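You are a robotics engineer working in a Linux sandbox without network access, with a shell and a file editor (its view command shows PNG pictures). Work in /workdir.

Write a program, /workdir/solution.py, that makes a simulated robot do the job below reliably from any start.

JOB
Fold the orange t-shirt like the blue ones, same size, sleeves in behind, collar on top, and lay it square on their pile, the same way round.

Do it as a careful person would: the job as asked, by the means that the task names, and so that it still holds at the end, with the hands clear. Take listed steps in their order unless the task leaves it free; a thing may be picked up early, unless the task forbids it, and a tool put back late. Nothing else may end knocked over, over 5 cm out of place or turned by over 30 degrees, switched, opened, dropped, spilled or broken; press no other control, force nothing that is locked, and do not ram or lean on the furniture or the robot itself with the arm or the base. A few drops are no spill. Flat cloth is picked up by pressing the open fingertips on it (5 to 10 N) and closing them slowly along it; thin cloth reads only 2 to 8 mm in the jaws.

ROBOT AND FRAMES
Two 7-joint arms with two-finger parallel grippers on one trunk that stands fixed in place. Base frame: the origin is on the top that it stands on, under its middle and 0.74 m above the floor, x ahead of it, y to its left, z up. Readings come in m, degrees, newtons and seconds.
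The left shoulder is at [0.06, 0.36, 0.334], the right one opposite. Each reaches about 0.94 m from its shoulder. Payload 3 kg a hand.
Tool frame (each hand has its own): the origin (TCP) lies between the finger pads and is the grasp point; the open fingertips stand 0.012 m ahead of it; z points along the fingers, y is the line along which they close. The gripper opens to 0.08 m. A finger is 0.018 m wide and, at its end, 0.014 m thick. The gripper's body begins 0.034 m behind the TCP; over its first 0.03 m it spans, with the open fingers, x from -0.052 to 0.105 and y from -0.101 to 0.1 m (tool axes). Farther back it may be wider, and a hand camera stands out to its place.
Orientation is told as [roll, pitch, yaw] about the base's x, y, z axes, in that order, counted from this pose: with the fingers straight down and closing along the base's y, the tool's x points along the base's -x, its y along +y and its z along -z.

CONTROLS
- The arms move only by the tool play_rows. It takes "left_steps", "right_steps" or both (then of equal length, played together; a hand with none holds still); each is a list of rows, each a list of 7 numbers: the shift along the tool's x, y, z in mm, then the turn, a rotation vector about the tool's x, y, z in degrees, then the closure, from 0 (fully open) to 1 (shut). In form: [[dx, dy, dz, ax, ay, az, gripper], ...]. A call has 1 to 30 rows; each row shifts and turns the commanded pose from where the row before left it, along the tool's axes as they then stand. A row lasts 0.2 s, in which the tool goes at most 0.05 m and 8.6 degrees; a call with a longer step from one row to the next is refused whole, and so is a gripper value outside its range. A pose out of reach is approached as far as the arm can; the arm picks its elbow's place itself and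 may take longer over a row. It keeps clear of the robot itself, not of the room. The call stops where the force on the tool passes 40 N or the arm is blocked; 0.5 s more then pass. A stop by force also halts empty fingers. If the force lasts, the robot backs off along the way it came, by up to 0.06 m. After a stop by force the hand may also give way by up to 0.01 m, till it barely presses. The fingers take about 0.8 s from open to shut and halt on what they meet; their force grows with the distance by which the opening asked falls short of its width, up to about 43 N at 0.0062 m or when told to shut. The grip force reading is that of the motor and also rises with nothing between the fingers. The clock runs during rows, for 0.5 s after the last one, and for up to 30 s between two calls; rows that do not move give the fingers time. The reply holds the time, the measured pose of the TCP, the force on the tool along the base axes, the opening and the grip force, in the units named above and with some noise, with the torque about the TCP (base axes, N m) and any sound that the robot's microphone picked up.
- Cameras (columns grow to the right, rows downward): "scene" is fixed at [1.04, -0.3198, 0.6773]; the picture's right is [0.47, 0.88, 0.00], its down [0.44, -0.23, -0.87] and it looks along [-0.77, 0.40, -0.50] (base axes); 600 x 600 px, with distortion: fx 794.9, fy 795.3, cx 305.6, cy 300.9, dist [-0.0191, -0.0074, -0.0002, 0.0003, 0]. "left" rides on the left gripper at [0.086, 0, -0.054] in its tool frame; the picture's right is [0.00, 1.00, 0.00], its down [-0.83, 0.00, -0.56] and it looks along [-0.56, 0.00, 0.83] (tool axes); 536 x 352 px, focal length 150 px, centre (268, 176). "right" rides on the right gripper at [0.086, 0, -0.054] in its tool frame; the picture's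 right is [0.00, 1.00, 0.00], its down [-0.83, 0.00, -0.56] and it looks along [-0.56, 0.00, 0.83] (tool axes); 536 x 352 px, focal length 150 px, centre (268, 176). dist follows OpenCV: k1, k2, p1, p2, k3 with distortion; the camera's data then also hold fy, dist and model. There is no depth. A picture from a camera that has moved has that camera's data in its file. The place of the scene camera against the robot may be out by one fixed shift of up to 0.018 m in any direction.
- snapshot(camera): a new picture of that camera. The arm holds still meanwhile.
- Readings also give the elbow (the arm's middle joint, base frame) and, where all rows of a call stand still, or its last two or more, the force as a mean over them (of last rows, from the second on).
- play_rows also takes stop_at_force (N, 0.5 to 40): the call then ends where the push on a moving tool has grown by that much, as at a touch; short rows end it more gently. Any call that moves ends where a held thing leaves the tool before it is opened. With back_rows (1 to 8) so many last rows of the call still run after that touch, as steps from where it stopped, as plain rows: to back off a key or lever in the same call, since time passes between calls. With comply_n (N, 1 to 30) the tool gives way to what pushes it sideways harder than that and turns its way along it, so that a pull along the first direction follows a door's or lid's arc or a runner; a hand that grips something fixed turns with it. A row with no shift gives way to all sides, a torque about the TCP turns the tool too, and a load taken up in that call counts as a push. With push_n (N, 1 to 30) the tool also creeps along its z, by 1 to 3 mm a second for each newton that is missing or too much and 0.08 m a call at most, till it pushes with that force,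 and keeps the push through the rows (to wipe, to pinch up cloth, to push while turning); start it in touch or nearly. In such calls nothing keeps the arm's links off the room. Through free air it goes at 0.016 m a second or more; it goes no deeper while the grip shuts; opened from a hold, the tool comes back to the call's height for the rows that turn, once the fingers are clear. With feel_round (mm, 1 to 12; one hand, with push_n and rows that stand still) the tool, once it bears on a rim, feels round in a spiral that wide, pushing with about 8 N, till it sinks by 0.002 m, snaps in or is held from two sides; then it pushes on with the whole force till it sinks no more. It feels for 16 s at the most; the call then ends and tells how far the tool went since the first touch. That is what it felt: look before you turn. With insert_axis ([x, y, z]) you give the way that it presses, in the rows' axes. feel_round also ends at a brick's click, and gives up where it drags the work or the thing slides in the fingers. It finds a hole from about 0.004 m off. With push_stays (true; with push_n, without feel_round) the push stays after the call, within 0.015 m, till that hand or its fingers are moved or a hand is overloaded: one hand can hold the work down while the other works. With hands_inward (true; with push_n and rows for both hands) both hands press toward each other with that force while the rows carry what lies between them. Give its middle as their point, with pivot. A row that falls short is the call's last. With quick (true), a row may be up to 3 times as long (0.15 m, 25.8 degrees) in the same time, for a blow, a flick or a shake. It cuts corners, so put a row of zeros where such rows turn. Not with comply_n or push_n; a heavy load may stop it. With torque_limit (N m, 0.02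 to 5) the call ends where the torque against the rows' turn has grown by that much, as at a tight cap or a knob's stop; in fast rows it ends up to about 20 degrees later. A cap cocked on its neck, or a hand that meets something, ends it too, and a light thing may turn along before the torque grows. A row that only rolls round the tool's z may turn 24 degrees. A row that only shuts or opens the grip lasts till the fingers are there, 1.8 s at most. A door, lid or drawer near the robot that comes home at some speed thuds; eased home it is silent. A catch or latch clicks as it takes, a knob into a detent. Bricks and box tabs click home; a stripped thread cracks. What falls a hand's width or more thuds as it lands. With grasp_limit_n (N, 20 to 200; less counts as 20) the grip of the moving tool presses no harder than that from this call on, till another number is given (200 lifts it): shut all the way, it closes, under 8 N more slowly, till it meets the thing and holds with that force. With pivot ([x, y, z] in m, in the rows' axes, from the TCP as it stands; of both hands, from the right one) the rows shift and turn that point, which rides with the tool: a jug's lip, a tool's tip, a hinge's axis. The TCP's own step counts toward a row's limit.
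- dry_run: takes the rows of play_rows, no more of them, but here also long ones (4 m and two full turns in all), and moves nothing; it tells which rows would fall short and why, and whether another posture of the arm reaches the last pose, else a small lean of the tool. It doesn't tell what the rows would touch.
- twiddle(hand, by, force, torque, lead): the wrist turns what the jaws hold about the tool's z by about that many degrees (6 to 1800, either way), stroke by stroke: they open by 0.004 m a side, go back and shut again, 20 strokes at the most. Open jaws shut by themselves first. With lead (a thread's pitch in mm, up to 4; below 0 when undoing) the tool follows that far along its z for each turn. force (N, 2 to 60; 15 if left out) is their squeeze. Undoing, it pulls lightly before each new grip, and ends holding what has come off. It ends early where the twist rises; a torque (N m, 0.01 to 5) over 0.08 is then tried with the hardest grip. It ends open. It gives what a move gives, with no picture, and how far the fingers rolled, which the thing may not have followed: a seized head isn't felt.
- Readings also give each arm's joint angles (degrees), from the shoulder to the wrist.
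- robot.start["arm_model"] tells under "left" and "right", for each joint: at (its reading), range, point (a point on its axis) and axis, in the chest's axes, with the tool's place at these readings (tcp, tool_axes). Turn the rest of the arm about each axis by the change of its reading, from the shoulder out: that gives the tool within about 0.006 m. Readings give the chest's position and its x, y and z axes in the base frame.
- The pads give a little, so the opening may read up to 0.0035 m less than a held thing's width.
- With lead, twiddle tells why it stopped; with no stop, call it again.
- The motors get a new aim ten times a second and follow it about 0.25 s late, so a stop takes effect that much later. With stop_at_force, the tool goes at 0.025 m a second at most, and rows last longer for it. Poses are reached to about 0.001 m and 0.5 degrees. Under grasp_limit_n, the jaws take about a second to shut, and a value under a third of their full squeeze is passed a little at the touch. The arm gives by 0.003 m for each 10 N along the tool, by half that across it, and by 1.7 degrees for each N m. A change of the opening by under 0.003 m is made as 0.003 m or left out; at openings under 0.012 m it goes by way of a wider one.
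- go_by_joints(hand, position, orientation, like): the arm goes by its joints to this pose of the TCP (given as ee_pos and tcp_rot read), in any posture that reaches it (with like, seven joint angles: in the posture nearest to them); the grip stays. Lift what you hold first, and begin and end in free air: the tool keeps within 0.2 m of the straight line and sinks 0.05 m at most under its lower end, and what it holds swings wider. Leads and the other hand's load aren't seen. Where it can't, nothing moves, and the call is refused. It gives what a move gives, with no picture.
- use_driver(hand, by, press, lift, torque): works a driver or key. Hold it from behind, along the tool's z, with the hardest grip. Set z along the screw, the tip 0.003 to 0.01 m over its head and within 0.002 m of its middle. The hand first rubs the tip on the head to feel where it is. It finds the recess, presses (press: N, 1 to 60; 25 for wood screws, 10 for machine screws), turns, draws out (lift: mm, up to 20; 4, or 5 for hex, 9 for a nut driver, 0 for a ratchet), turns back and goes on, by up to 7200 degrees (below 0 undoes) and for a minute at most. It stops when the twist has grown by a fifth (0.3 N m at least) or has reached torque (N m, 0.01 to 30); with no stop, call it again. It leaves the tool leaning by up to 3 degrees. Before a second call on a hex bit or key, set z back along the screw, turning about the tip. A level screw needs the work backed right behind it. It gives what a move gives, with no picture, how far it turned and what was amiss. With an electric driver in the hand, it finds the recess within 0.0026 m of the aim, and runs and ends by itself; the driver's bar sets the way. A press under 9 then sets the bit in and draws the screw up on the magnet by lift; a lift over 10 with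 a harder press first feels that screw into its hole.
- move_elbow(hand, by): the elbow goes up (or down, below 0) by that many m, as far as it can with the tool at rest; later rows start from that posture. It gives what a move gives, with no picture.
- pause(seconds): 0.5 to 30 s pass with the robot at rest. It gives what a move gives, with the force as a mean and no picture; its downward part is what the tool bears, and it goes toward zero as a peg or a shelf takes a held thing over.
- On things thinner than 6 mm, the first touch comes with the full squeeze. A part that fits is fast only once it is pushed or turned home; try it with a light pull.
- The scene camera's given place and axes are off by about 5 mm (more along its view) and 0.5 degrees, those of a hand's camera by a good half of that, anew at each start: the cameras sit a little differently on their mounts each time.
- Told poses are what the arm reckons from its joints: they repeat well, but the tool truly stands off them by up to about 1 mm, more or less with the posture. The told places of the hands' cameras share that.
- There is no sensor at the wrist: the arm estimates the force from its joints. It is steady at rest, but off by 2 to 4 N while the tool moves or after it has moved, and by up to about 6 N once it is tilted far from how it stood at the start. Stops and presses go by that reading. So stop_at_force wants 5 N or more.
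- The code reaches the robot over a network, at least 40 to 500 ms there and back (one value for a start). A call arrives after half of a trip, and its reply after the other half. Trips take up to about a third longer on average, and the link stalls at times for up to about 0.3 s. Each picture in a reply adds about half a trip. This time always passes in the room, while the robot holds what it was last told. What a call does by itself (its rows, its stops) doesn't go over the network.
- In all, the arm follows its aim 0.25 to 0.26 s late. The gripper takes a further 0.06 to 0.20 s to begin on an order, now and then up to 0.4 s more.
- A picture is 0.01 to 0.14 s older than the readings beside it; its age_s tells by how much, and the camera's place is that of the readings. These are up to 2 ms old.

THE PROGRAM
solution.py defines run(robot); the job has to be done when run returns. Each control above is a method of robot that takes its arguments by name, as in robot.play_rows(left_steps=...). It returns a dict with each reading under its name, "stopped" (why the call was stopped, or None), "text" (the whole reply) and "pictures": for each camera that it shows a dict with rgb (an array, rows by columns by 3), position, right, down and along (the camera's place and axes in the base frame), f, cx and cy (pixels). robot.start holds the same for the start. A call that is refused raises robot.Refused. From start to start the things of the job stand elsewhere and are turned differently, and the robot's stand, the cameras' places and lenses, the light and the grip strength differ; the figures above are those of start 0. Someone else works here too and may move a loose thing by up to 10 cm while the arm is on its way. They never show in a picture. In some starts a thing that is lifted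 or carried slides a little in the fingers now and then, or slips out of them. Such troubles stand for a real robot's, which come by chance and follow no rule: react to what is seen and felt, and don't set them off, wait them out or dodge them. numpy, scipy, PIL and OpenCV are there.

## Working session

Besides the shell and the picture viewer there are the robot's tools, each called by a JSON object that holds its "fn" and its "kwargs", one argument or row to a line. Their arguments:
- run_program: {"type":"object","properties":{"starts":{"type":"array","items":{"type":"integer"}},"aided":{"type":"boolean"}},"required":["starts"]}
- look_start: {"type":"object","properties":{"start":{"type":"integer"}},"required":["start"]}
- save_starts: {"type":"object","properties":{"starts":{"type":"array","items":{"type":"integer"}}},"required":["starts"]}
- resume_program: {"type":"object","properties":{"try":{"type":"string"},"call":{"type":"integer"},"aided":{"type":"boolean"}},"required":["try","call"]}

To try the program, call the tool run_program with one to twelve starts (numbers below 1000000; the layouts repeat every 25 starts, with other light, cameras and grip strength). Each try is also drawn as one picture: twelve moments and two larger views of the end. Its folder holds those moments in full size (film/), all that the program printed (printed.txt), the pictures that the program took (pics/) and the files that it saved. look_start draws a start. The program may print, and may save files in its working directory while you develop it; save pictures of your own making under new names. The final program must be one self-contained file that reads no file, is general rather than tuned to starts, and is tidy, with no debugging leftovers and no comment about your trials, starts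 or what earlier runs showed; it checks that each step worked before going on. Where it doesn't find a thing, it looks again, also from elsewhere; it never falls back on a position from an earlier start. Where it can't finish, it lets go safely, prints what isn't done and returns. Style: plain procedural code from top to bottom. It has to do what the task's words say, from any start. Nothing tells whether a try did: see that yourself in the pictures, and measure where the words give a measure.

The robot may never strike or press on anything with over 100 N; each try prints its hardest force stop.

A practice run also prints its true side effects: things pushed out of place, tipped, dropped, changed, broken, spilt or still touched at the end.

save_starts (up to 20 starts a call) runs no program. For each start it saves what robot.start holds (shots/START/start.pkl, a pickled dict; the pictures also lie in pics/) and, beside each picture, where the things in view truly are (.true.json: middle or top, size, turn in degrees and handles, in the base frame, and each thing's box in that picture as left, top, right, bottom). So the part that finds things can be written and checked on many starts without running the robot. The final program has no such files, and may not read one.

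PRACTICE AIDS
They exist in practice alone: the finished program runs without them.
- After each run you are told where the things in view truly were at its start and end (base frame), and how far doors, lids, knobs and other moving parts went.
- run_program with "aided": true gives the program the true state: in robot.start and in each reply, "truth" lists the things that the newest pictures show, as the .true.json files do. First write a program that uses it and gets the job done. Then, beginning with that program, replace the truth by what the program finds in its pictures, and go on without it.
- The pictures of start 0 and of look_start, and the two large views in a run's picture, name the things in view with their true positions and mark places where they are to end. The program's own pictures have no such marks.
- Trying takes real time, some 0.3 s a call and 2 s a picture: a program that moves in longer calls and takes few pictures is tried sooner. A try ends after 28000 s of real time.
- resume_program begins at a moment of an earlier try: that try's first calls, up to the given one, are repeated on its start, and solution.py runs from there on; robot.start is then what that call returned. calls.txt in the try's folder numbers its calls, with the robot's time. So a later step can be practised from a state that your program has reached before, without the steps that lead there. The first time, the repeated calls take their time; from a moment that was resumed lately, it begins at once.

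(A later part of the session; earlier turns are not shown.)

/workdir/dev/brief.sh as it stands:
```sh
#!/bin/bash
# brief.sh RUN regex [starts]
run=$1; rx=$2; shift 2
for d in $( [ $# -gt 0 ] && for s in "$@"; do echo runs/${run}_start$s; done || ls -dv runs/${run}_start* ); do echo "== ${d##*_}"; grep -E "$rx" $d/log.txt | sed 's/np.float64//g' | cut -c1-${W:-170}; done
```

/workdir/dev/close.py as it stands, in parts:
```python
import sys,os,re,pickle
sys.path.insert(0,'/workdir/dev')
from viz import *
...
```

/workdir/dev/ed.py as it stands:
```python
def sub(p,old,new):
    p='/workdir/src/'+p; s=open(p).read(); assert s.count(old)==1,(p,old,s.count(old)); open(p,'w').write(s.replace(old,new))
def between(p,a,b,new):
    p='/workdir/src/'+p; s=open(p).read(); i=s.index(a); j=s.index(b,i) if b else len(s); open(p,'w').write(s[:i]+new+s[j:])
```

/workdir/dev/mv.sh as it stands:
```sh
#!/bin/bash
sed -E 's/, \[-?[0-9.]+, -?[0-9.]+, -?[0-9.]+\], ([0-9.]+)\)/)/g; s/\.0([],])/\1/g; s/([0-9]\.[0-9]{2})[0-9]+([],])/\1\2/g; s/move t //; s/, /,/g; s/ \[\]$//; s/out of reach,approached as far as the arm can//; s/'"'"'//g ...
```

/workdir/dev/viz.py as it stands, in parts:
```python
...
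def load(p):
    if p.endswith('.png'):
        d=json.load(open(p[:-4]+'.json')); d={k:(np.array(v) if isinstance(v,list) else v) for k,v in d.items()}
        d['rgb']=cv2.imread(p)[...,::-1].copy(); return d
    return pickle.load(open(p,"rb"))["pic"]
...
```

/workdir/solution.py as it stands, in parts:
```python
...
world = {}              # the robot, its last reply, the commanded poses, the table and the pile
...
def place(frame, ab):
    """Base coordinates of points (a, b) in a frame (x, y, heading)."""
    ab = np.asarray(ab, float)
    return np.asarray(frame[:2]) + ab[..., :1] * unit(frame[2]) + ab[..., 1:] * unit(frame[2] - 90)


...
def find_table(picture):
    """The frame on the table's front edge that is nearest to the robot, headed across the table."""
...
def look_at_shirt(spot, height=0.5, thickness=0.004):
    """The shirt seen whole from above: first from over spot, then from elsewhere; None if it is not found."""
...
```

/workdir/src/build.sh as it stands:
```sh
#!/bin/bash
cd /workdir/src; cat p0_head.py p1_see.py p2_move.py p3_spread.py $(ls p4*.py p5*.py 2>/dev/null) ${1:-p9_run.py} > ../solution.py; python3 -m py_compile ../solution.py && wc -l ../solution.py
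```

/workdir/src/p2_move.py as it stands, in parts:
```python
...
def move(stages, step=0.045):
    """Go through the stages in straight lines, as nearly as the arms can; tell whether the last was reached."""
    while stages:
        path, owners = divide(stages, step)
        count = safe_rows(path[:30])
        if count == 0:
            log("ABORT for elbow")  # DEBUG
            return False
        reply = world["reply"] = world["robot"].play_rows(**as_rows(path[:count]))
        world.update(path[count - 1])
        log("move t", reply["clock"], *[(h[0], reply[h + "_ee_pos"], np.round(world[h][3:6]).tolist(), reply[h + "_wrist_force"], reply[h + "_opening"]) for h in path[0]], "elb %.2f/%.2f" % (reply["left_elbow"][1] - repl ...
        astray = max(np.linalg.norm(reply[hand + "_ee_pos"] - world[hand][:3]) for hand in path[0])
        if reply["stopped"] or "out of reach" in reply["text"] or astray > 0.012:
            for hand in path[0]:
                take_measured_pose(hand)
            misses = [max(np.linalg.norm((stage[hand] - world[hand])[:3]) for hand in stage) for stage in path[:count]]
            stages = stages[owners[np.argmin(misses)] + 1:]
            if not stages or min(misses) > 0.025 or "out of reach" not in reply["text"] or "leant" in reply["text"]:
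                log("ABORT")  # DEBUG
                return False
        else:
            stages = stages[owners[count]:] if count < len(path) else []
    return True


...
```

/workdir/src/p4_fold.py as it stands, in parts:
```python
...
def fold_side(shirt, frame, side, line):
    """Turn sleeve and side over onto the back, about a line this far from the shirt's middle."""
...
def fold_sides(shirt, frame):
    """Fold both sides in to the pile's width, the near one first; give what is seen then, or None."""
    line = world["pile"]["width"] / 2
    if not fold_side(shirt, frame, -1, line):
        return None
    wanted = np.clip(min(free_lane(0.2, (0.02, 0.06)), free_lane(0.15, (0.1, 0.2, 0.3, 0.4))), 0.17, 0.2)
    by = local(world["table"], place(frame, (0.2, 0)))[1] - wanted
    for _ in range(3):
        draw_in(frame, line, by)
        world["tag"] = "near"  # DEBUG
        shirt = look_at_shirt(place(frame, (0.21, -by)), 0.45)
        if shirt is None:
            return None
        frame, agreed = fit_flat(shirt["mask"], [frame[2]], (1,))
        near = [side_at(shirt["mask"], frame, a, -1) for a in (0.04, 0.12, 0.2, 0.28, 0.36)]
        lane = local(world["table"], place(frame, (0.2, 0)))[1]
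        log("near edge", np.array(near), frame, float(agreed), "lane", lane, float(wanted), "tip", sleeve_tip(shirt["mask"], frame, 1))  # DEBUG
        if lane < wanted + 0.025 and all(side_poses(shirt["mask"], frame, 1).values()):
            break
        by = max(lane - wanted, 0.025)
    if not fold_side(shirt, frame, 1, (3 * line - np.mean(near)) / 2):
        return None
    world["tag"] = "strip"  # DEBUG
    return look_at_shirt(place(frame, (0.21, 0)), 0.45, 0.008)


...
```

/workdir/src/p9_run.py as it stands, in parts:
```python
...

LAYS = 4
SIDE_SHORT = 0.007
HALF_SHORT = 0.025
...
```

```bash
cd /workdir; cat runs/039_start11/log.txt | W=215 dev/mv.sh | awk '/^back/{b=1} /^LAYOUT/{b=0} !(b && /^[0-9]/ && !/ \[[a-z]/) {print}' | head -90
```

```text
LAYOUT 0 25
4.1 (r,[0.32,-0.05,0.27],[128,7,-9]) elb 0.26/0.27 j [4,-9,4,8] [35,-22,11,-96] ap 0.384
5.5 (l,[0.40,0.18,0.30],[-23,-2,-1]) elb 0.38/0.39 j [15,-27,12,0] [35,-22,11,-95] ap 0.271
7.0 (l,[0.27,0.08,0.28],[-46,-3,-1]) elb 0.45/0.44 j [32,-35,22,-2] [35,-22,11,-95] ap 0.177
8.3 (l,[0.23,0.05,0.28],[-52,-3,-1]) elb 0.46/0.43 j [36,-35,26,-2] [35,-22,11,-95] ap 0.175
10.1 (l,[0.25,0.08,0.32],[-58,10,-2]) (r,[0.32,-0.03,0.32],[122,11,-15]) elb 0.44/0.43 j [35,-32,15,-16] [35,-22,8,-93] ap 0.171
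11.5 (l,[0.29,0.14,0.32],[-71,20,6]) (r,[0.34,0.01,0.32],[109,10,-9]) elb 0.43/0.43 j [34,-31,-1,-44] [33,-13,14,-71] ap 0.175
14.4 (l,[0.43,0.30,0.32],[-114,25,-2]) (r,[0.38,0.18,0.31],[66,21,-18]) elb 0.31/0.28 j [30,-13,-22,-103] [35,15,19,-25] ap 0.175
16.7 (l,[0.31,0.36,0.30],[-114,25,-0]) (r,[0.25,0.23,0.30],[66,21,-20]) elb 0.49/0.41 j [23,-37,-22,-103] [42,13,25,-17] ap 0.175
ELBOW [-0.05,0.40,0.63] [14.8,-35.6,-13.8,153.6,-6.1,86.7,-107.2]
18.7 (l,[0.28,0.37,0.29],[-114,27,1]) (r,[0.23,0.24,0.29],[66,21,-20]) elb 0.49/0.43 j [13,-40,-15,-108] [44,13,26,-15] ap 0.175
22.3 (l,[0.47,0.28,0.07],[-114,25,-2]) (r,[0.41,0.16,0.07],[66,21,-18]) elb 0.08/0.09 j [20,19,-11,-110] [33,39,19,-37] ap 0.175
back
LAYOUT 0 40
34.6 (r,[0.32,-0.05,0.28],[128,7,-9]) elb 0.12/0.15 j [6,22,-19,-105] [27,-22,18,-98] ap 0.481
36.9 (l,[0.46,0.25,0.30],[-70,-2,-1]) elb 0.36/0.35 j [23,-22,-8,-50] [27,-22,18,-98] ap 0.337
38.5 (l,[0.33,0.13,0.29],[-60,-3,-1]) elb 0.44/0.45 j [31,-34,9,-22] [27,-22,18,-98] ap 0.216
39.7 (l,[0.23,0.05,0.28],[-52,-3,-1]) elb 0.45/0.43 j [38,-34,23,0] [27,-22,18,-98] ap 0.175
41.5 (l,[0.25,0.08,0.32],[-58,12,-1]) (r,[0.32,-0.03,0.31],[122,11,-14]) elb 0.44/0.43 j [38,-32,11,-16] [28,-22,16,-95] ap 0.171
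42.9 (l,[0.30,0.14,0.32],[-71,21,8]) (r,[0.34,0.01,0.31],[109,14,-6]) elb 0.43/0.43 j [37,-31,-5,-44] [25,-11,22,-72] ap 0.175
45.9 (l,[0.43,0.30,0.32],[-114,39,-8]) (r,[0.38,0.18,0.32],[66,34,-24]) elb 0.22/0.22 j [33,-2,-24,-104] [27,19,25,-32] ap 0.175
47.5 (l,[0.31,0.36,0.30],[-114,39,-6]) (r,[0.25,0.23,0.30],[66,34,-26]) elb 0.41/0.35 j [29,-26,-24,-102] [34,16,31,-28] ap 0.175
ELBOW [0.01,0.38,0.65] [13,-23.9,-9.4,146.5,-6.3,96.6,-107]
49.6 (l,[0.28,0.37,0.29],[-114,39,-6]) (r,[0.23,0.25,0.29],[66,35,-26]) elb 0.41/0.38 j [12,-29,-10,-108] [36,16,32,-27] ap 0.175
53.3 (l,[0.47,0.28,0.08],[-114,39,-8]) (r,[0.41,0.16,0.08],[66,34,-24]) elb 0.05/0.06 j [14,26,-4,-104] [29,42,20,-46] ap 0.175
back
LAYOUT 8 25
64.5 (r,[0.32,-0.05,0.27],[128,7,-9]) elb 0.13/0.15 j [0,21,-12,-102] [28,-22,18,-98] ap 0.481
66.7 (l,[0.46,0.25,0.30],[-70,-2,-1]) elb 0.35/0.35 j [16,-22,0,-53] [28,-22,18,-98] ap 0.337
68.2 (l,[0.33,0.13,0.28],[-60,-3,-1]) elb 0.44/0.45 j [25,-34,16,-26] [28,-22,18,-98] ap 0.216
69.6 (l,[0.23,0.05,0.28],[-52,-3,-1]) elb 0.46/0.43 j [32,-36,29,-4] [28,-22,18,-98] ap 0.175
71.8 (l,[0.25,0.08,0.32],[-61,11,-1]) (r,[0.32,-0.03,0.31],[119,9,-14]) elb 0.43/0.43 j [45,-32,6,-16] [28,-25,16,-91] ap 0.170
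73.3 (l,[0.28,0.12,0.32],[-75,19,4]) (r,[0.32,-0.00,0.31],[105,7,-10]) elb 0.43/0.43 j [45,-31,-6,-41] [25,-21,23,-71] ap 0.175
76.9 (l,[0.43,0.26,0.32],[-145,23,-10]) (r,[0.32,0.18,0.31],[35,6,-31]) elb 0.29/0.27 j [46,-12,-28,-123] [26,2,36,0] ap 0.175
79.4 (l,[0.35,0.36,0.30],[-145,23,-6]) (r,[0.24,0.29,0.30],[35,7,-37]) elb 0.47/0.38 j [38,-33,-34,-127] [38,16,37,13] ap 0.175
ELBOW [-0.01,0.38,0.65] [11.9,-28,-9.4,148.5,-9.1,82.8,-137.7]
81.9 (l,[0.34,0.39,0.29],[-145,24,-5]) (r,[0.22,0.31,0.29],[35,6,-38]) elb 0.41/0.38 j [9,-30,-11,-141] [43,20,35,18] ap 0.175
85.7 (l,[0.45,0.22,0.07],[-145,23,-11]) (r,[0.34,0.14,0.07],[35,6,-30]) elb 0.07/0.07 j [20,19,-1,-124] [16,37,43,-7] ap 0.175
back
LAYOUT 8 40
97.1 (r,[0.32,-0.05,0.28],[128,7,-9]) elb 0.12/0.15 j [2,21,-14,-103] [-8,-34,51,-113] ap 0.481
99.3 (l,[0.46,0.25,0.30],[-70,-2,-1]) elb 0.35/0.35 j [18,-22,-2,-52] [-8,-33,51,-113] ap 0.337
100.8 (l,[0.33,0.13,0.29],[-60,-3,-1]) elb 0.44/0.45 j [26,-34,14,-25] [-8,-33,51,-113] ap 0.216
102.0 (l,[0.26,0.07,0.28],[-52,-3,-1]) elb 0.46/0.43 j [32,-35,25,-8] [-8,-33,51,-113] ap 0.175 [left hand : row 3 (row 3: the arm would meet the other arm; short by 0.026 m and 2.0 degrees)]
ABORT
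103.8 (l,[0.26,0.08,0.32],[-67,10,-0]) (r,[0.32,-0.04,0.31],[113,7,-14]) elb 0.43/0.43 j [35,-32,13,-27] [-7,-38,47,-101] ap 0.173
108.7 (l,[0.43,0.26,0.31],[-145,32,-22]) (r,[0.32,0.18,0.31],[35,15,-43]) elb 0.22/0.22 j [34,-3,-14,-123] [-40,-18,94,-29] ap 0.175
110.5 (l,[0.33,0.39,0.29],[-145,29,-18]) (r,[0.22,0.31,0.29],[35,17,-49]) elb 0.41/0.36 j [25,-27,-21,-130] [-51,-33,115,-27] ap 0.175
115.0 (l,[0.45,0.22,0.08],[-145,31,-22]) (r,[0.34,0.14,0.08],[35,15,-42]) elb 0.05/0.03 j [6,25,16,-112] [-70,-46,122,-56] ap 0.175
back
UNWIND right 124.4 [5.9,13.8,-10.6,100.9,2.8,65.6,-95.7] None
LAYOUT 17 25
130.7 (r,[0.32,-0.05,0.27],[128,7,-9]) elb 0.15/0.15 j [-12,21,2,-100] [33,-22,12,-96] ap 0.481
133.8 (l,[0.46,0.25,0.30],[-70,-2,-1]) elb 0.33/0.35 j [1,-23,14,-59] [33,-22,12,-96] ap 0.337
135.2 (l,[0.33,0.13,0.28],[-60,-3,-1]) elb 0.43/0.45 j [13,-37,27,-34] [33,-22,12,-96] ap 0.216
136.5 (l,[0.23,0.05,0.28],[-52,-3,-1]) elb 0.47/0.43 j [20,-41,41,-12] [33,-22,12,-96] ap 0.175
ELBOW [-0.04,0.40,0.63] [39.9,-33.7,21.1,157.5,10.4,54.1,-0.4]
139.6 (l,[0.26,0.08,0.32],[-60,8,-1]) (r,[0.33,-0.02,0.31],[120,8,-12]) elb 0.45/0.44 j [40,-33,9,-19] [32,-21,12,-88] ap 0.166
141.2 (l,[0.31,0.14,0.32],[-75,14,5]) (r,[0.35,0.01,0.31],[105,7,-9]) elb 0.43/0.43 j [38,-32,-4,-46] [30,-13,18,-67] ap 0.175
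146.1 (l,[0.61,0.38,0.31],[-164,14,-5]) (r,[0.48,0.35,0.31],[16,-1,-49]) elb 0.14/0.17 j [28,12,-31,-168] [40,39,24,14] ap 0.175
148.6 (l,[0.56,0.54,0.29],[-164,15,-18]) (r,[0.44,0.50,0.29],[16,-19,-63]) elb 0.18/0.21 j [26,9,-41,-173] [64,79,11,36] ap 0.175 [right hand : row 7 (row 7: the arm is stretched; short by 0.007 m and 1.0 degrees)]
ABORT
back
LAYOUT 17 40
160.2 (r,[0.32,-0.05,0.27],[128,7,-9]) elb 0.07/0.15 j [24,26,-41,-110] [-1,-29,45,-110] ap 0.481
162.7 (l,[0.46,0.25,0.30],[-70,-2,-1]) elb 0.39/0.35 j [43,-24,-26,-43] [-1,-29,44,-110] ap 0.337
164.2 (l,[0.33,0.13,0.28],[-60,-3,-1]) elb 0.45/0.45 j [48,-33,-8,-14] [-1,-29,44,-110] ap 0.216
165.5 (l,[0.25,0.06,0.28],[-52,-3,-1]) elb 0.44/0.43 j [55,-32,3,6] [-1,-29,44,-110] ap 0.175 [left hand : row 3 (row 3: the arm would meet the other arm; short by 0.019 m and 1.0 degrees)]
ABORT
167.9 (l,[0.27,0.09,0.31],[-67,9,0]) (r,[0.33,-0.03,0.31],[113,8,-13]) elb 0.43/0.44 j [57,-32,-9,-18] [-2,-30,43,-95] ap 0.171
169.4 (l,[0.33,0.14,0.31],[-82,12,6]) (r,[0.35,0.01,0.31],[98,9,-7]) elb 0.45/0.43 j [55,-34,-22,-45] [-12,-20,56,-71] ap 0.175
174.4 (l,[0.61,0.38,0.31],[-164,20,-19]) (r,[0.48,0.34,0.31],[16,0,-60]) elb 0.07/0.13 j [47,20,-50,-166] [19,50,53,11] ap 0.175
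176.8 (l,[0.56,0.54,0.29],[-164,22,-28]) (r,[0.43,0.50,0.29],[16,-7,-73]) elb 0.10/0.18 j [44,18,-59,-172] [55,80,45,12] ap 0.175 [right hand : row 6 (row 6: the arm is stretched; short by 0.004 m and 1.0 degrees)]
ABORT
back
UNWIND left 188.8 [-13.2,20.5,3.7,91.1,-1.3,68.4,-99.2] None
```

```bash
cd /workdir; python3 - <<'E'
import sys; sys.path.insert(0,'/workdir/dev')
from ed import *
sub('p2_move.py','''            if not stages or min(misses) > 0.025 or "out of reach" not in reply["text"] or "leant" in reply["text"]:
''','''            if min(misses) > (0.025 if stages else 0.012) or "out of reach" not in reply["text"] or "leant" in reply["text"]:
''')
E
grep -h "out of reach" runs/039_start11/log.txt | head -2 | cut -c 200-500; grep -h "blocked" runs/038_start11/log.txt | head -1 | cut -c 200-700; grep -h -o "\[.stopped.*" runs/032_start*/log.txt | cut -c1-260 | sort | uniq -c | sort -rn | head -5; python3 dev/close.py 032 'strip|packet|_end' 330 3 1 6 12
```

```text
the arm can: row 3 (row 3: the arm would meet the other arm; short by 0.026 m and 2.0 degrees)']
173] [64, 79, 11, 36] ap 0.175 ['right hand out of reach, approached as far as the arm can: row 7 (row 7: the arm is stretched; short by 0.007 m and 1.0 degrees)']
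 34, 6] ap 0.203 ['the left forearm leant on something, up to 150 N', 'stopped in row 5 (left hand): the arm was blocked (forearm on something outside); the commanded pose is now the measured one']
      1 ['stopped in row 5 (left hand): the arm was blocked (arm near the other arm); the commanded pose is now the measured one']
      1 ['stopped in row 2 (left hand): the arm was blocked (arm near the other arm); the commanded pose is now the measured one']
```

View /workdir/my/a.png

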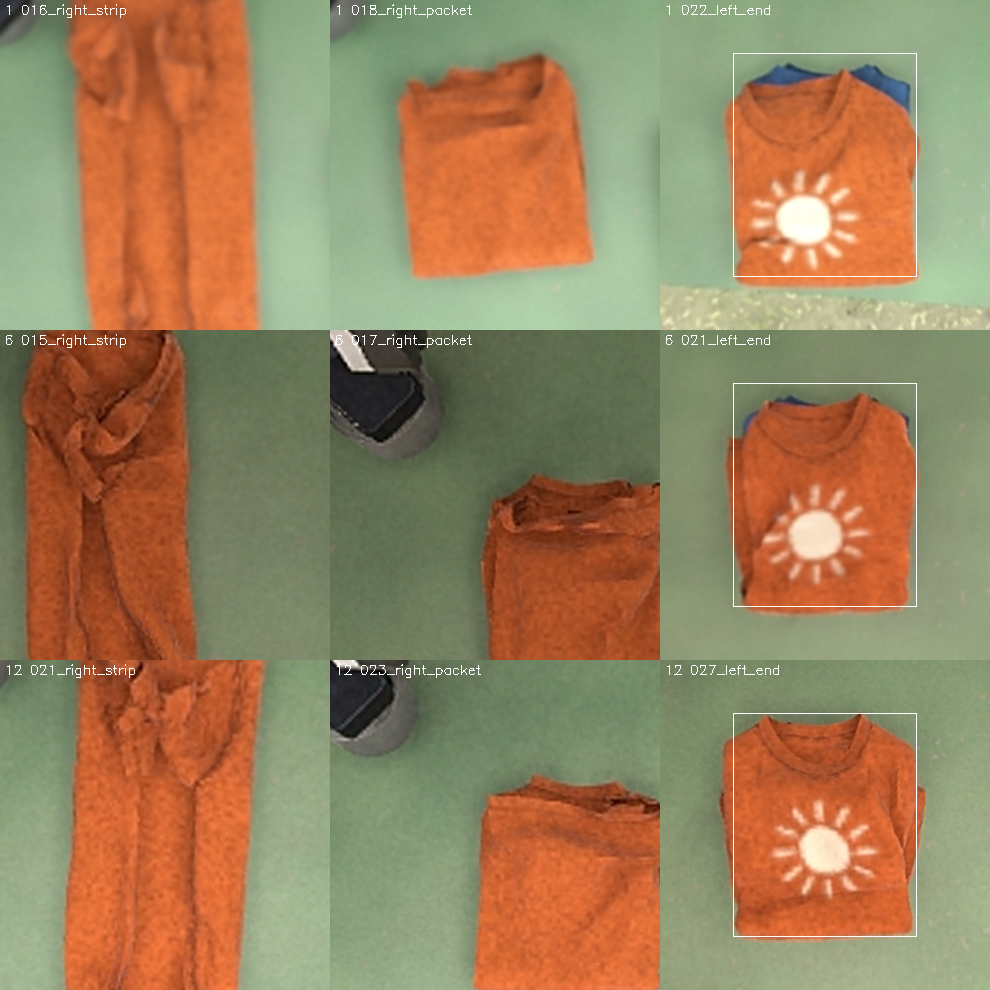

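```bash
cd /workdir; W=230 dev/brief.sh 032 '^(flat fit|shirt|side|near|strip|top|END)' 1 6 12 | tail -50; WIN=0.0,0.6,-0.42,0.12 python3 dev/sheet.py 032 'spread|near|strip' 0.0016 3 1 6 12; SEL=-3: WIN=0.0,0.6,-0.42,0.12 python3 dev/sheet.py 032 'spread|near|strip' 0.0014 3 1 6 12
```

```text
== start1
flat fit [0.24, -0.113, 84.974, 0.9, 0.901] 0.0 74.221
shirt 0.033 None [0.24, -0.113, 84.974] 0.0
flat fit [0.156, -0.178, 29.568, 0.9, 0.9] 0.238 31.167
shirt 0.064 None [0.156, -0.178, 29.568] 0.238
flat fit [0.501, -0.027, 137.1, 0.97, 0.921] 0.906 2.152
shirt 0.12 None [0.501, -0.027, 137.1] 0.906
side -1 0.093 {'l': [0.176, 0.058, 0.014, -42.9, 0.0, -0.0, 0.5], 'r': [0.385, -0.112, 0.014, 137.1, -0.0, 0.0, 0.5]}
flat fit [0.395, -0.14, 135.666, 0.976, 1.03] 1.0 0.529
near edge [0.094, 0.097, 0.098, 0.1, 0.103] [0.395, -0.14, 135.666] 1.0 lane 0.178 0.18 tip [0.32, 0.246]
side 1 0.091 {'l': [0.295, 0.232, 0.016, -44.334, 14.306, -13.977, 0.5], 'r': [0.482, -0.016, 0.014, 135.666, -0.0, 0.0, 0.5]}
strip [0.25, 0.007, 138.013] 0.432 0.187 0.914 [[0.08, 0.088, 0.088, 0.086, 0.09], [0.087, 0.089, 0.092, 0.092, 0.09]]
top 0.292 0.247
END [-0.023, -0.0] 5.496 0.236 0.207
== start6
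flat fit [0.393, 0.23, 240.575, 0.914, 0.925] 0.0 74.05
shirt 0.036 None [0.393, 0.23, 240.575] 0.0
flat fit [0.238, -0.146, 35.658, 0.9, 0.9] 0.119 31.935
shirt 0.062 None [0.238, -0.146, 35.658] 0.119
flat fit [0.468, -0.054, 134.913, 0.996, 0.975] 0.995 1.085
shirt 0.13 None [0.468, -0.054, 134.913] 0.995
side -1 0.09 {'l': [0.125, 0.044, 0.014, -45.087, 0.0, -0.0, 0.5], 'r': [0.344, -0.134, 0.014, 134.913, -0.0, 0.0, 0.5]}
flat fit [0.398, -0.129, 134.869, 0.994, 1.021] 1.0 0.647
near edge [0.093, 0.093, 0.092, 0.096, 0.096] [0.398, -0.129, 134.869] 1.0 lane 0.19 0.2 tip [0.31, 0.255]
side 1 0.089 {'l': [0.344, 0.236, 0.015, -90.131, -0.023, -10.0, 0.5], 'r': [0.481, -0.005, 0.014, 134.869, -0.0, 0.0, 0.5]}
strip [0.259, 0.013, 137.873] 0.452 0.179 0.869 [[0.083, 0.089, 0.083, 0.08, 0.078], [0.086, 0.086, 0.082, 0.088, 0.088]]
top 0.301 0.261
END [-0.018, -0.001] 5.885 0.238 0.21
== start12
flat fit [0.235, -0.11, 93.002, 0.916, 0.926] 0.0 74.101
shirt 0.036 None [0.235, -0.11, 93.002] 0.0
flat fit [0.429, 0.172, 238.413, 0.904, 0.912] 0.0 69.011
shirt 0.038 None [0.429, 0.172, 238.413] 0.0
flat fit [0.251, -0.144, 32.419, 0.9, 0.9] 0.0 37.768
shirt 0.055 None [0.251, -0.144, 32.419] 0.0
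flat fit [0.497, -0.052, 140.77, 0.9, 0.9] 0.416 14.775
shirt 0.089 None [0.497, -0.052, 140.77] 0.416
flat fit [0.481, -0.069, 134.329, 1.004, 1.002] 0.95 1.769
shirt 0.133 None [0.481, -0.069, 134.329] 0.95
side -1 0.092 {'l': [0.133, 0.041, 0.014, -45.671, 0.0, -0.0, 0.5], 'r': [0.355, -0.153, 0.014, 134.329, -0.0, 0.0, 0.5]}
flat fit [0.402, -0.156, 130.734, 1.004, 1.03] 0.976 0.93
near edge [0.083, 0.087, 0.083, 0.082, 0.085] [0.402, -0.156, 130.734] 0.976 lane 0.189 0.2 tip [0.35, 0.206]
side 1 0.096 {'l': [0.341, 0.201, 0.014, -49.266, 0.0, -0.0, 0.5], 'r': [0.492, -0.042, 0.014, 130.734, -0.0, 0.0, 0.5]}
strip [0.274, 0.021, 131.186] 0.442 0.193 0.914 [[0.087, 0.094, 0.09, 0.093, 0.095], [0.09, 0.091, 0.092, 0.091, 0.094]]
top 0.308 0.268
END [-0.004, -0.004] 2.546 0.244 0.236
```

View /workdir/my/a.png

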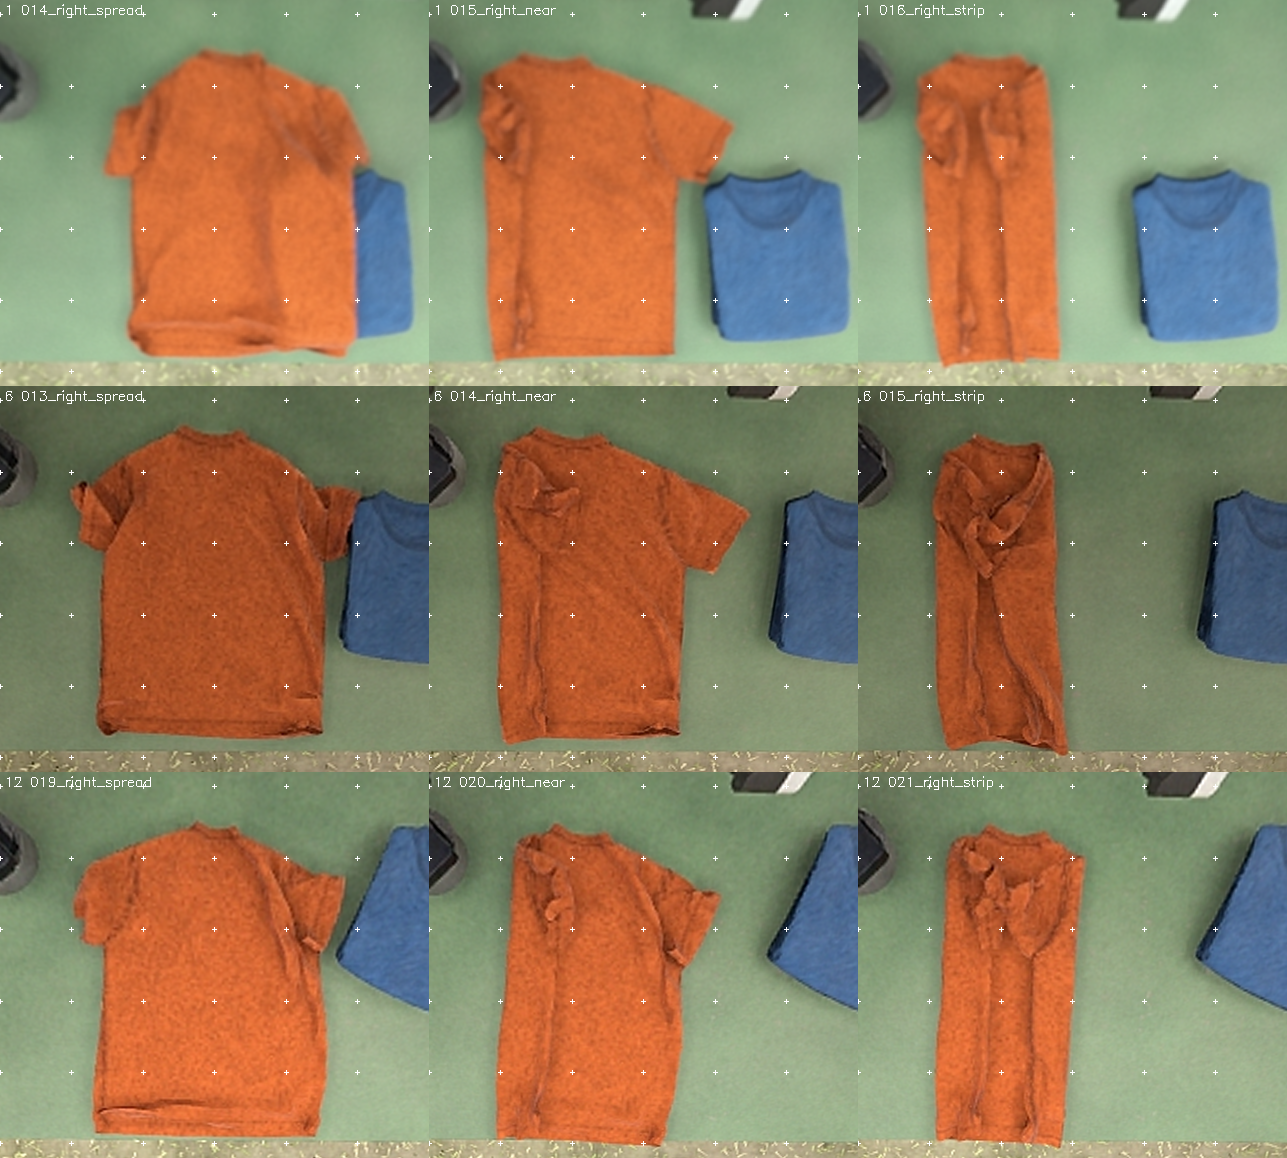

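```bash
cd /workdir; python3 - <<'E'
import sys; sys.path.insert(0,'/workdir/dev')
from ed import *
sub('p4_fold.py','''    line = world["pile"]["width"] / 2
    if not fold_side(shirt, frame, -1, line):
        return None
''','''    line = world["pile"]["width"] / 2 - 0.007
    if not fold_side(shirt, frame, -1, line):
        return None
    world["tag"] = "first"  # DEBUG
    look_at_shirt(place(frame, (0.21, 0)), 0.45)  # DEBUG
''')
sub('p9_run.py','LAYS = 4\n','LAYS = 5\nTILT = 30\n')
E
src/build.sh; cat > /tmp/t.py <<'E'
import sys,pickle,numpy as np
sys.path.insert(0,'/workdir')
import solution as S
for k in range(25):
    try: D=pickle.load(open(f'/workdir/shots/{k}/start.pkl','rb'))
    except Exception as e: continue
    out=[]
    for h in ('right','left'):
        p=dict(D['pictures'][h]); p['opening']=0.08
        t=S.find_table(p); out.append(None if t is None else (round(float(np.linalg.norm(t[:2])),3),float(t[2])))
    print(k,out,np.round(D['right_ee_pos'],2),np.round(D['left_ee_pos'],2))
E
python3 /tmp/t.py
```

```text
1007 ../solution.py
0 [(0.419, 139.0), (0.391, 136.0)] [ 0.6  -0.27  0.31] [0.53 0.21 0.32]
1 [(0.394, 135.0), (0.388, 134.0)] [ 0.5  -0.18  0.34] [0.5  0.25 0.27]
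2 [(0.4, 136.0), (0.385, 135.0)] [ 0.59 -0.07  0.35] [0.47 0.4  0.35]
3 [(0.403, 136.0), (0.391, 136.0)] [ 0.51 -0.21  0.31] [0.52 0.24 0.35]
4 [(0.422, 138.0), (0.4, 137.0)] [ 0.67 -0.2   0.34] [0.56 0.39 0.34]
5 [(0.397, 136.0), (0.385, 135.0)] [ 0.54 -0.08  0.3 ] [0.52 0.41 0.33]
6 [(0.394, 136.0), (0.394, 136.0)] [ 0.48 -0.19  0.34] [0.55 0.29 0.34]
7 [(0.394, 136.0), (0.385, 135.0)] [ 0.61 -0.04  0.33] [0.44 0.43 0.32]
8 [(0.403, 136.0), (0.394, 136.0)] [ 0.57 -0.2   0.36] [0.59 0.24 0.29]
9 [(0.403, 136.0), (0.385, 135.0)] [ 0.5  -0.25  0.28] [0.51 0.25 0.29]
10 [(0.394, 135.0), (0.394, 135.0)] [ 0.52 -0.02  0.33] [0.44 0.33 0.34]
11 [(0.393, 137.0), (0.397, 136.0)] [ 0.6  -0.24  0.27] [0.55 0.29 0.33]
12 [(0.397, 137.0), (0.388, 135.0)] [ 0.62 -0.24  0.36] [0.51 0.18 0.29]
13 [(0.419, 138.0), (0.419, 138.0)] [ 0.67 -0.02  0.26] [0.48 0.44 0.3 ]
14 [(0.4, 136.0), (0.397, 136.0)] [ 0.61 -0.13  0.3 ] [0.55 0.33 0.35]
15 [(0.394, 136.0), (0.388, 135.0)] [ 0.52 -0.11  0.32] [0.53 0.33 0.33]
16 [(0.428, 139.0), (0.394, 135.0)] [ 0.66 -0.14  0.34] [0.43 0.35 0.35]
17 [(0.394, 136.0), (0.394, 136.0)] [ 0.55 -0.06  0.28] [0.46 0.32 0.3 ]
18 [(0.409, 138.0), (0.397, 136.0)] [ 0.62 -0.2   0.28] [0.62 0.2  0.27]
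19 [(0.406, 137.0), (0.4, 137.0)] [ 0.66 -0.06  0.32] [0.49 0.38 0.28]
20 [(0.397, 136.0), (0.4, 136.0)] [ 0.51 -0.19  0.35] [0.63 0.29 0.35]
21 [(0.394, 135.0), (0.394, 136.0)] [ 0.48 -0.18  0.28] [0.55 0.24 0.32]
22 [(0.4, 136.0), (0.391, 136.0)] [ 0.55 -0.2   0.27] [0.56 0.25 0.33]
23 [(0.391, 135.0), (0.4, 137.0)] [ 0.55 -0.12  0.26] [0.62 0.28 0.29]
24 [(0.422, 139.0), (0.379, 133.0)] [ 0.66 -0.06  0.3 ] [0.49 0.46 0.29]
```

{"fn": "run_program", "kwargs": {
  "starts": [27,28,30,32,33,34,35,36,38,40,42,46]
}}

```text
start 27: the program ran to its end; ended at 277 s after 177 calls; force stops 0; side effects: none; picture: runs/040_start27/film.png
truly, at the start (base frame, m): orange t-shirt middle [0.292, 0.068, 0.026], its own corners (two of the hem, then the upper outer ends) [[0.285, 0.086, 0.001], [0.264, 0.023, 0.001], [0.251, -0.018, 0.005], [0.303, 0.166, 0.001]], the middle of its top edge [0.205, -0.008, 0.001], 24% lying open; folded blue t-shirt middle [0.539, 0.322, 0.031], turned 72.0 degrees; folded blue t-shirt middle [0.534, 0.335, 0.01], turned 70.0 degrees
truly, at the end (base frame, m): orange t-shirt middle [0.549, 0.325, 0.058], its own corners (two of the hem, then the upper outer ends) [[0.473, 0.306, 0.055], [0.479, 0.374, 0.055], [0.507, 0.343, 0.051], [0.544, 0.399, 0.056]], the middle of its top edge [0.434, 0.345, 0.043], 26% lying open; folded blue t-shirt middle [0.539, 0.322, 0.031], turned 73.0 degrees; folded blue t-shirt middle [0.534, 0.335, 0.01], turned 70.0 degrees

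start 28: the program ran to its end; ended at 308 s after 176 calls; force stops 0; side effects: none; picture: runs/040_start28/film.png
truly, at the start (base frame, m): orange t-shirt middle [0.282, 0.07, 0.026], its own corners (two of the hem, then the upper outer ends) [[0.27, 0.084, 0.001], [0.274, 0.017, 0.001], [0.277, -0.025, 0.005], [0.257, 0.165, 0.001]], the middle of its top edge [0.23, -0.033, 0.001], 24% lying open; folded blue t-shirt middle [0.506, 0.346, 0.031], turned 69.0 degrees; folded blue t-shirt middle [0.499, 0.358, 0.01], turned 66.0 degrees
truly, at the end (base frame, m): orange t-shirt middle [0.528, 0.347, 0.055], its own corners (two of the hem, then the upper outer ends) [[0.414, 0.313, 0.052], [0.471, 0.404, 0.06], [0.48, 0.373, 0.053], [0.523, 0.404, 0.056]], the middle of its top edge [0.427, 0.417, 0.043], 30% lying open; folded blue t-shirt middle [0.506, 0.346, 0.031], turned 69.0 degrees; folded blue t-shirt middle [0.499, 0.358, 0.01], turned 66.0 degrees

start 30: the program ran to its end; ended at 327 s after 179 calls; force stops 0; side effects: none; picture: runs/040_start30/film.png
truly, at the start (base frame, m): orange t-shirt middle [0.332, 0.093, 0.026], its own corners (two of the hem, then the upper outer ends) [[0.33, 0.111, 0.001], [0.296, 0.054, 0.001], [0.274, 0.017, 0.005], [0.365, 0.186, 0.001]], the middle of its top edge [0.232, 0.037, 0.001], 24% lying open; folded blue t-shirt middle [0.565, 0.317, 0.031], turned 17.0 degrees; folded blue t-shirt middle [0.567, 0.324, 0.01], turned 14.0 degrees
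truly, at the end (base frame, m): orange t-shirt middle [0.566, 0.319, 0.058], its own corners (two of the hem, then the upper outer ends) [[0.514, 0.406, 0.05], [0.599, 0.398, 0.05], [0.511, 0.356, 0.065], [0.592, 0.359, 0.052]], the middle of its top edge [0.54, 0.434, 0.041], 26% lying open; folded blue t-shirt middle [0.565, 0.317, 0.031], turned 17.0 degrees; folded blue t-shirt middle [0.567, 0.324, 0.01], turned 14.0 degrees

start 32: the program ran to its end; ended at 298 s after 169 calls; force stops 0; side effects: none; picture: runs/040_start32/film.png
truly, at the start (base frame, m): orange t-shirt middle [0.428, 0.144, 0.026], its own corners (two of the hem, then the upper outer ends) [[0.416, 0.159, 0.001], [0.417, 0.092, 0.001], [0.417, 0.05, 0.005], [0.408, 0.241, 0.001]], the middle of its top edge [0.371, 0.045, 0.001], 24% lying open; folded blue t-shirt middle [0.665, 0.395, 0.031], turned 38.0 degrees; folded blue t-shirt middle [0.669, 0.412, 0.01], turned 35.0 degrees
truly, at the end (base frame, m): orange t-shirt middle [0.672, 0.373, 0.054], its own corners (two of the hem, then the upper outer ends) [[0.578, 0.339, 0.043], [0.706, 0.477, 0.054], [0.73, 0.464, 0.028], [0.629, 0.399, 0.044]], the middle of its top edge [0.597, 0.504, 0.043], 35% lying open; folded blue t-shirt middle [0.665, 0.395, 0.031], turned 38.0 degrees; folded blue t-shirt middle [0.669, 0.412, 0.01], turned 35.0 degrees

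start 33: the program ran to its end; ended at 282 s after 166 calls; force stops 0; side effects: none; picture: runs/040_start33/film.png
truly, at the start (base frame, m): orange t-shirt middle [0.27, -0.017, 0.026], its own corners (two of the hem, then the upper outer ends) [[0.262, 0.0, 0.001], [0.247, -0.066, 0.001], [0.239, -0.107, 0.005], [0.272, 0.082, 0.001]], the middle of its top edge [0.192, -0.102, 0.001], 24% lying open; folded blue t-shirt middle [0.356, 0.254, 0.031], turned 35.0 degrees; folded blue t-shirt middle [0.36, 0.27, 0.01], turned 32.0 degrees
truly, at the end (base frame, m): orange t-shirt middle [0.244, -0.037, 0.013], its own corners (two of the hem, then the upper outer ends) [[0.295, -0.009, 0.018], [0.296, 0.048, 0.036], [0.289, -0.043, 0.01], [0.24, -0.002, 0.018]], the middle of its top edge [0.354, 0.008, 0.002], 25% lying open; folded blue t-shirt middle [0.356, 0.254, 0.031], turned 35.0 degrees; folded blue t-shirt middle [0.36, 0.27, 0.01], turned 32.0 degrees

start 34: the program ran to its end; ended at 358 s after 169 calls; force stops 0; side effects: none; picture: runs/040_start34/film.png
truly, at the start (base frame, m): orange t-shirt middle [0.291, 0.047, 0.026], its own corners (two of the hem, then the upper outer ends) [[0.289, 0.066, 0.001], [0.252, 0.01, 0.001], [0.229, -0.025, 0.005], [0.329, 0.138, 0.001]], the middle of its top edge [0.187, -0.003, 0.001], 24% lying open; folded blue t-shirt middle [0.535, 0.321, 0.031], turned 71.0 degrees; folded blue t-shirt middle [0.53, 0.334, 0.01], turned 69.0 degrees
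truly, at the end (base frame, m): orange t-shirt middle [0.54, 0.318, 0.058], its own corners (two of the hem, then the upper outer ends) [[0.441, 0.299, 0.053], [0.492, 0.364, 0.05], [0.461, 0.287, 0.068], [0.525, 0.385, 0.069]], the middle of its top edge [0.419, 0.326, 0.043], 26% lying open; folded blue t-shirt middle [0.535, 0.321, 0.031], turned 71.0 degrees; folded blue t-shirt middle [0.53, 0.334, 0.01], turned 69.0 degrees

start 35: the program ran to its end; ended at 242 s after 149 calls; force stops 0; side effects: none; picture: runs/040_start35/film.png
truly, at the start (base frame, m): orange t-shirt middle [0.379, 0.113, 0.026], its own corners (two of the hem, then the upper outer ends) [[0.368, 0.128, 0.001], [0.366, 0.061, 0.001], [0.365, 0.019, 0.005], [0.362, 0.21, 0.001]], the middle of its top edge [0.319, 0.015, 0.001], 24% lying open; folded blue t-shirt middle [0.531, 0.388, 0.031], turned 56.0 degrees; folded blue t-shirt middle [0.521, 0.397, 0.01], turned 53.0 degrees
truly, at the end (base frame, m): orange t-shirt middle [0.311, 0.035, 0.015], its own corners (two of the hem, then the upper outer ends) [[0.406, 0.006, 0.037], [0.353, 0.001, 0.039], [0.282, 0.096, 0.015], [0.275, 0.061, 0.015]], the middle of its top edge [0.346, 0.124, 0.002], 25% lying open; folded blue t-shirt middle [0.531, 0.388, 0.031], turned 56.0 degrees; folded blue t-shirt middle [0.521, 0.397, 0.01], turned 53.0 degrees

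start 36: the program ran to its end; ended at 443 s after 283 calls; force stops 0; side effects: none; picture: runs/040_start36/film.png
truly, at the start (base frame, m): orange t-shirt middle [0.268, -0.036, 0.026], its own corners (two of the hem, then the upper outer ends) [[0.26, -0.019, 0.001], [0.244, -0.084, 0.001], [0.235, -0.125, 0.005], [0.271, 0.063, 0.001]], the middle of its top edge [0.188, -0.119, 0.001], 24% lying open; folded blue t-shirt middle [0.481, 0.207, 0.031], turned 46.0 degrees; folded blue t-shirt middle [0.479, 0.22, 0.01], turned 43.0 degrees
truly, at the end (base frame, m): orange t-shirt middle [0.393, 0.285, 0.054], its own corners (two of the hem, then the upper outer ends) [[0.371, 0.189, 0.044], [0.479, 0.338, 0.033], [0.443, 0.334, 0.035], [0.348, 0.227, 0.021]], the middle of its top edge [0.407, 0.317, 0.002], 20% lying open; folded blue t-shirt middle [0.481, 0.206, 0.031], turned 46.0 degrees; folded blue t-shirt middle [0.479, 0.22, 0.01], turned 43.0 degrees

start 38: the program ran to its end; ended at 230 s after 131 calls; force stops 0; side effects: none; picture: runs/040_start38/film.png
truly, at the start (base frame, m): orange t-shirt middle [0.424, 0.089, 0.026], its own corners (two of the hem, then the upper outer ends) [[0.419, 0.107, 0.001], [0.391, 0.047, 0.001], [0.373, 0.008, 0.005], [0.448, 0.184, 0.001]], the middle of its top edge [0.329, 0.024, 0.001], 24% lying open; folded blue t-shirt middle [0.619, 0.354, 0.031], turned 40.0 degrees; folded blue t-shirt middle [0.622, 0.37, 0.01], turned 37.0 degrees
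truly, at the end (base frame, m): orange t-shirt middle [0.26, 0.007, 0.005], its own corners (two of the hem, then the upper outer ends) [[0.476, -0.1, 0.019], [0.352, -0.184, 0.017], [0.144, 0.025, 0.025], [0.362, 0.214, 0.015]], the middle of its top edge [0.118, 0.143, 0.002], 75% lying open; folded blue t-shirt middle [0.619, 0.354, 0.031], turned 40.0 degrees; folded blue t-shirt middle [0.622, 0.37, 0.01], turned 37.0 degrees

start 40: the program ran to its end; ended at 337 s after 182 calls; force stops 0; side effects: none; picture: runs/040_start40/film.png
truly, at the start (base frame, m): orange t-shirt middle [0.331, 0.115, 0.026], its own corners (two of the hem, then the upper outer ends) [[0.323, 0.132, 0.001], [0.309, 0.066, 0.001], [0.301, 0.025, 0.005], [0.332, 0.214, 0.001]], the middle of its top edge [0.255, 0.03, 0.001], 24% lying open; folded blue t-shirt middle [0.529, 0.412, 0.031], turned 72.0 degrees; folded blue t-shirt middle [0.524, 0.425, 0.01], turned 69.0 degrees
truly, at the end (base frame, m): orange t-shirt middle [0.56, 0.407, 0.057], its own corners (two of the hem, then the upper outer ends) [[0.451, 0.385, 0.047], [0.517, 0.465, 0.068], [0.529, 0.456, 0.059], [0.57, 0.452, 0.054]], the middle of its top edge [0.461, 0.493, 0.045], 29% lying open; folded blue t-shirt middle [0.529, 0.412, 0.031], turned 72.0 degrees; folded blue t-shirt middle [0.524, 0.425, 0.01], turned 69.0 degrees

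start 42: the program ran to its end; ended at 301 s after 178 calls; force stops 0; side effects: none; picture: runs/040_start42/film.png
truly, at the start (base frame, m): orange t-shirt middle [0.31, 0.085, 0.026], its own corners (two of the hem, then the upper outer ends) [[0.305, 0.104, 0.001], [0.279, 0.042, 0.001], [0.264, 0.003, 0.005], [0.329, 0.182, 0.001]], the middle of its top edge [0.219, 0.016, 0.001], 24% lying open; folded blue t-shirt middle [0.537, 0.408, 0.031], turned 16.0 degrees; folded blue t-shirt middle [0.54, 0.415, 0.01], turned 13.0 degrees
truly, at the end (base frame, m): orange t-shirt middle [0.535, 0.403, 0.051], its own corners (two of the hem, then the upper outer ends) [[0.486, 0.501, 0.047], [0.629, 0.5, 0.023], [0.565, 0.548, 0.018], [0.488, 0.406, 0.047]], the middle of its top edge [0.41, 0.422, 0.014], 35% lying open; folded blue t-shirt middle [0.537, 0.408, 0.031], turned 16.0 degrees; folded blue t-shirt middle [0.54, 0.415, 0.01], turned 13.0 degrees

start 46: the program ran to its end; ended at 305 s after 198 calls; force stops 0; side effects: none; picture: runs/040_start46/film.png
truly, at the start (base frame, m): orange t-shirt middle [0.247, 0.047, 0.026], its own corners (two of the hem, then the upper outer ends) [[0.233, 0.059, 0.001], [0.244, -0.007, 0.001], [0.252, -0.048, 0.005], [0.211, 0.139, 0.001]], the middle of its top edge [0.207, -0.061, 0.001], 24% lying open; folded blue t-shirt middle [0.45, 0.21, 0.031], turned 61.0 degrees; folded blue t-shirt middle [0.44, 0.218, 0.01], turned 59.0 degrees
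truly, at the end (base frame, m): orange t-shirt middle [0.225, 0.019, 0.006], its own corners (two of the hem, then the upper outer ends) [[0.473, -0.053, 0.002], [0.318, -0.18, 0.024], [0.082, 0.075, 0.021], [0.305, 0.247, 0.008]], the middle of its top edge [0.077, 0.146, 0.002], 72% lying open
```

```bash
cd /workdir; FLOW=1 python3 dev/close.py 040 '_end' 330 4; cp my/a.png my/b.png; SEL=-5: WIN=0.0,0.62,-0.42,0.14 python3 dev/sheet.py 040 'spread|first|near|strip|packet' 0.0021 5 27 28 30 32 33 34
```

```text
(no output)
```

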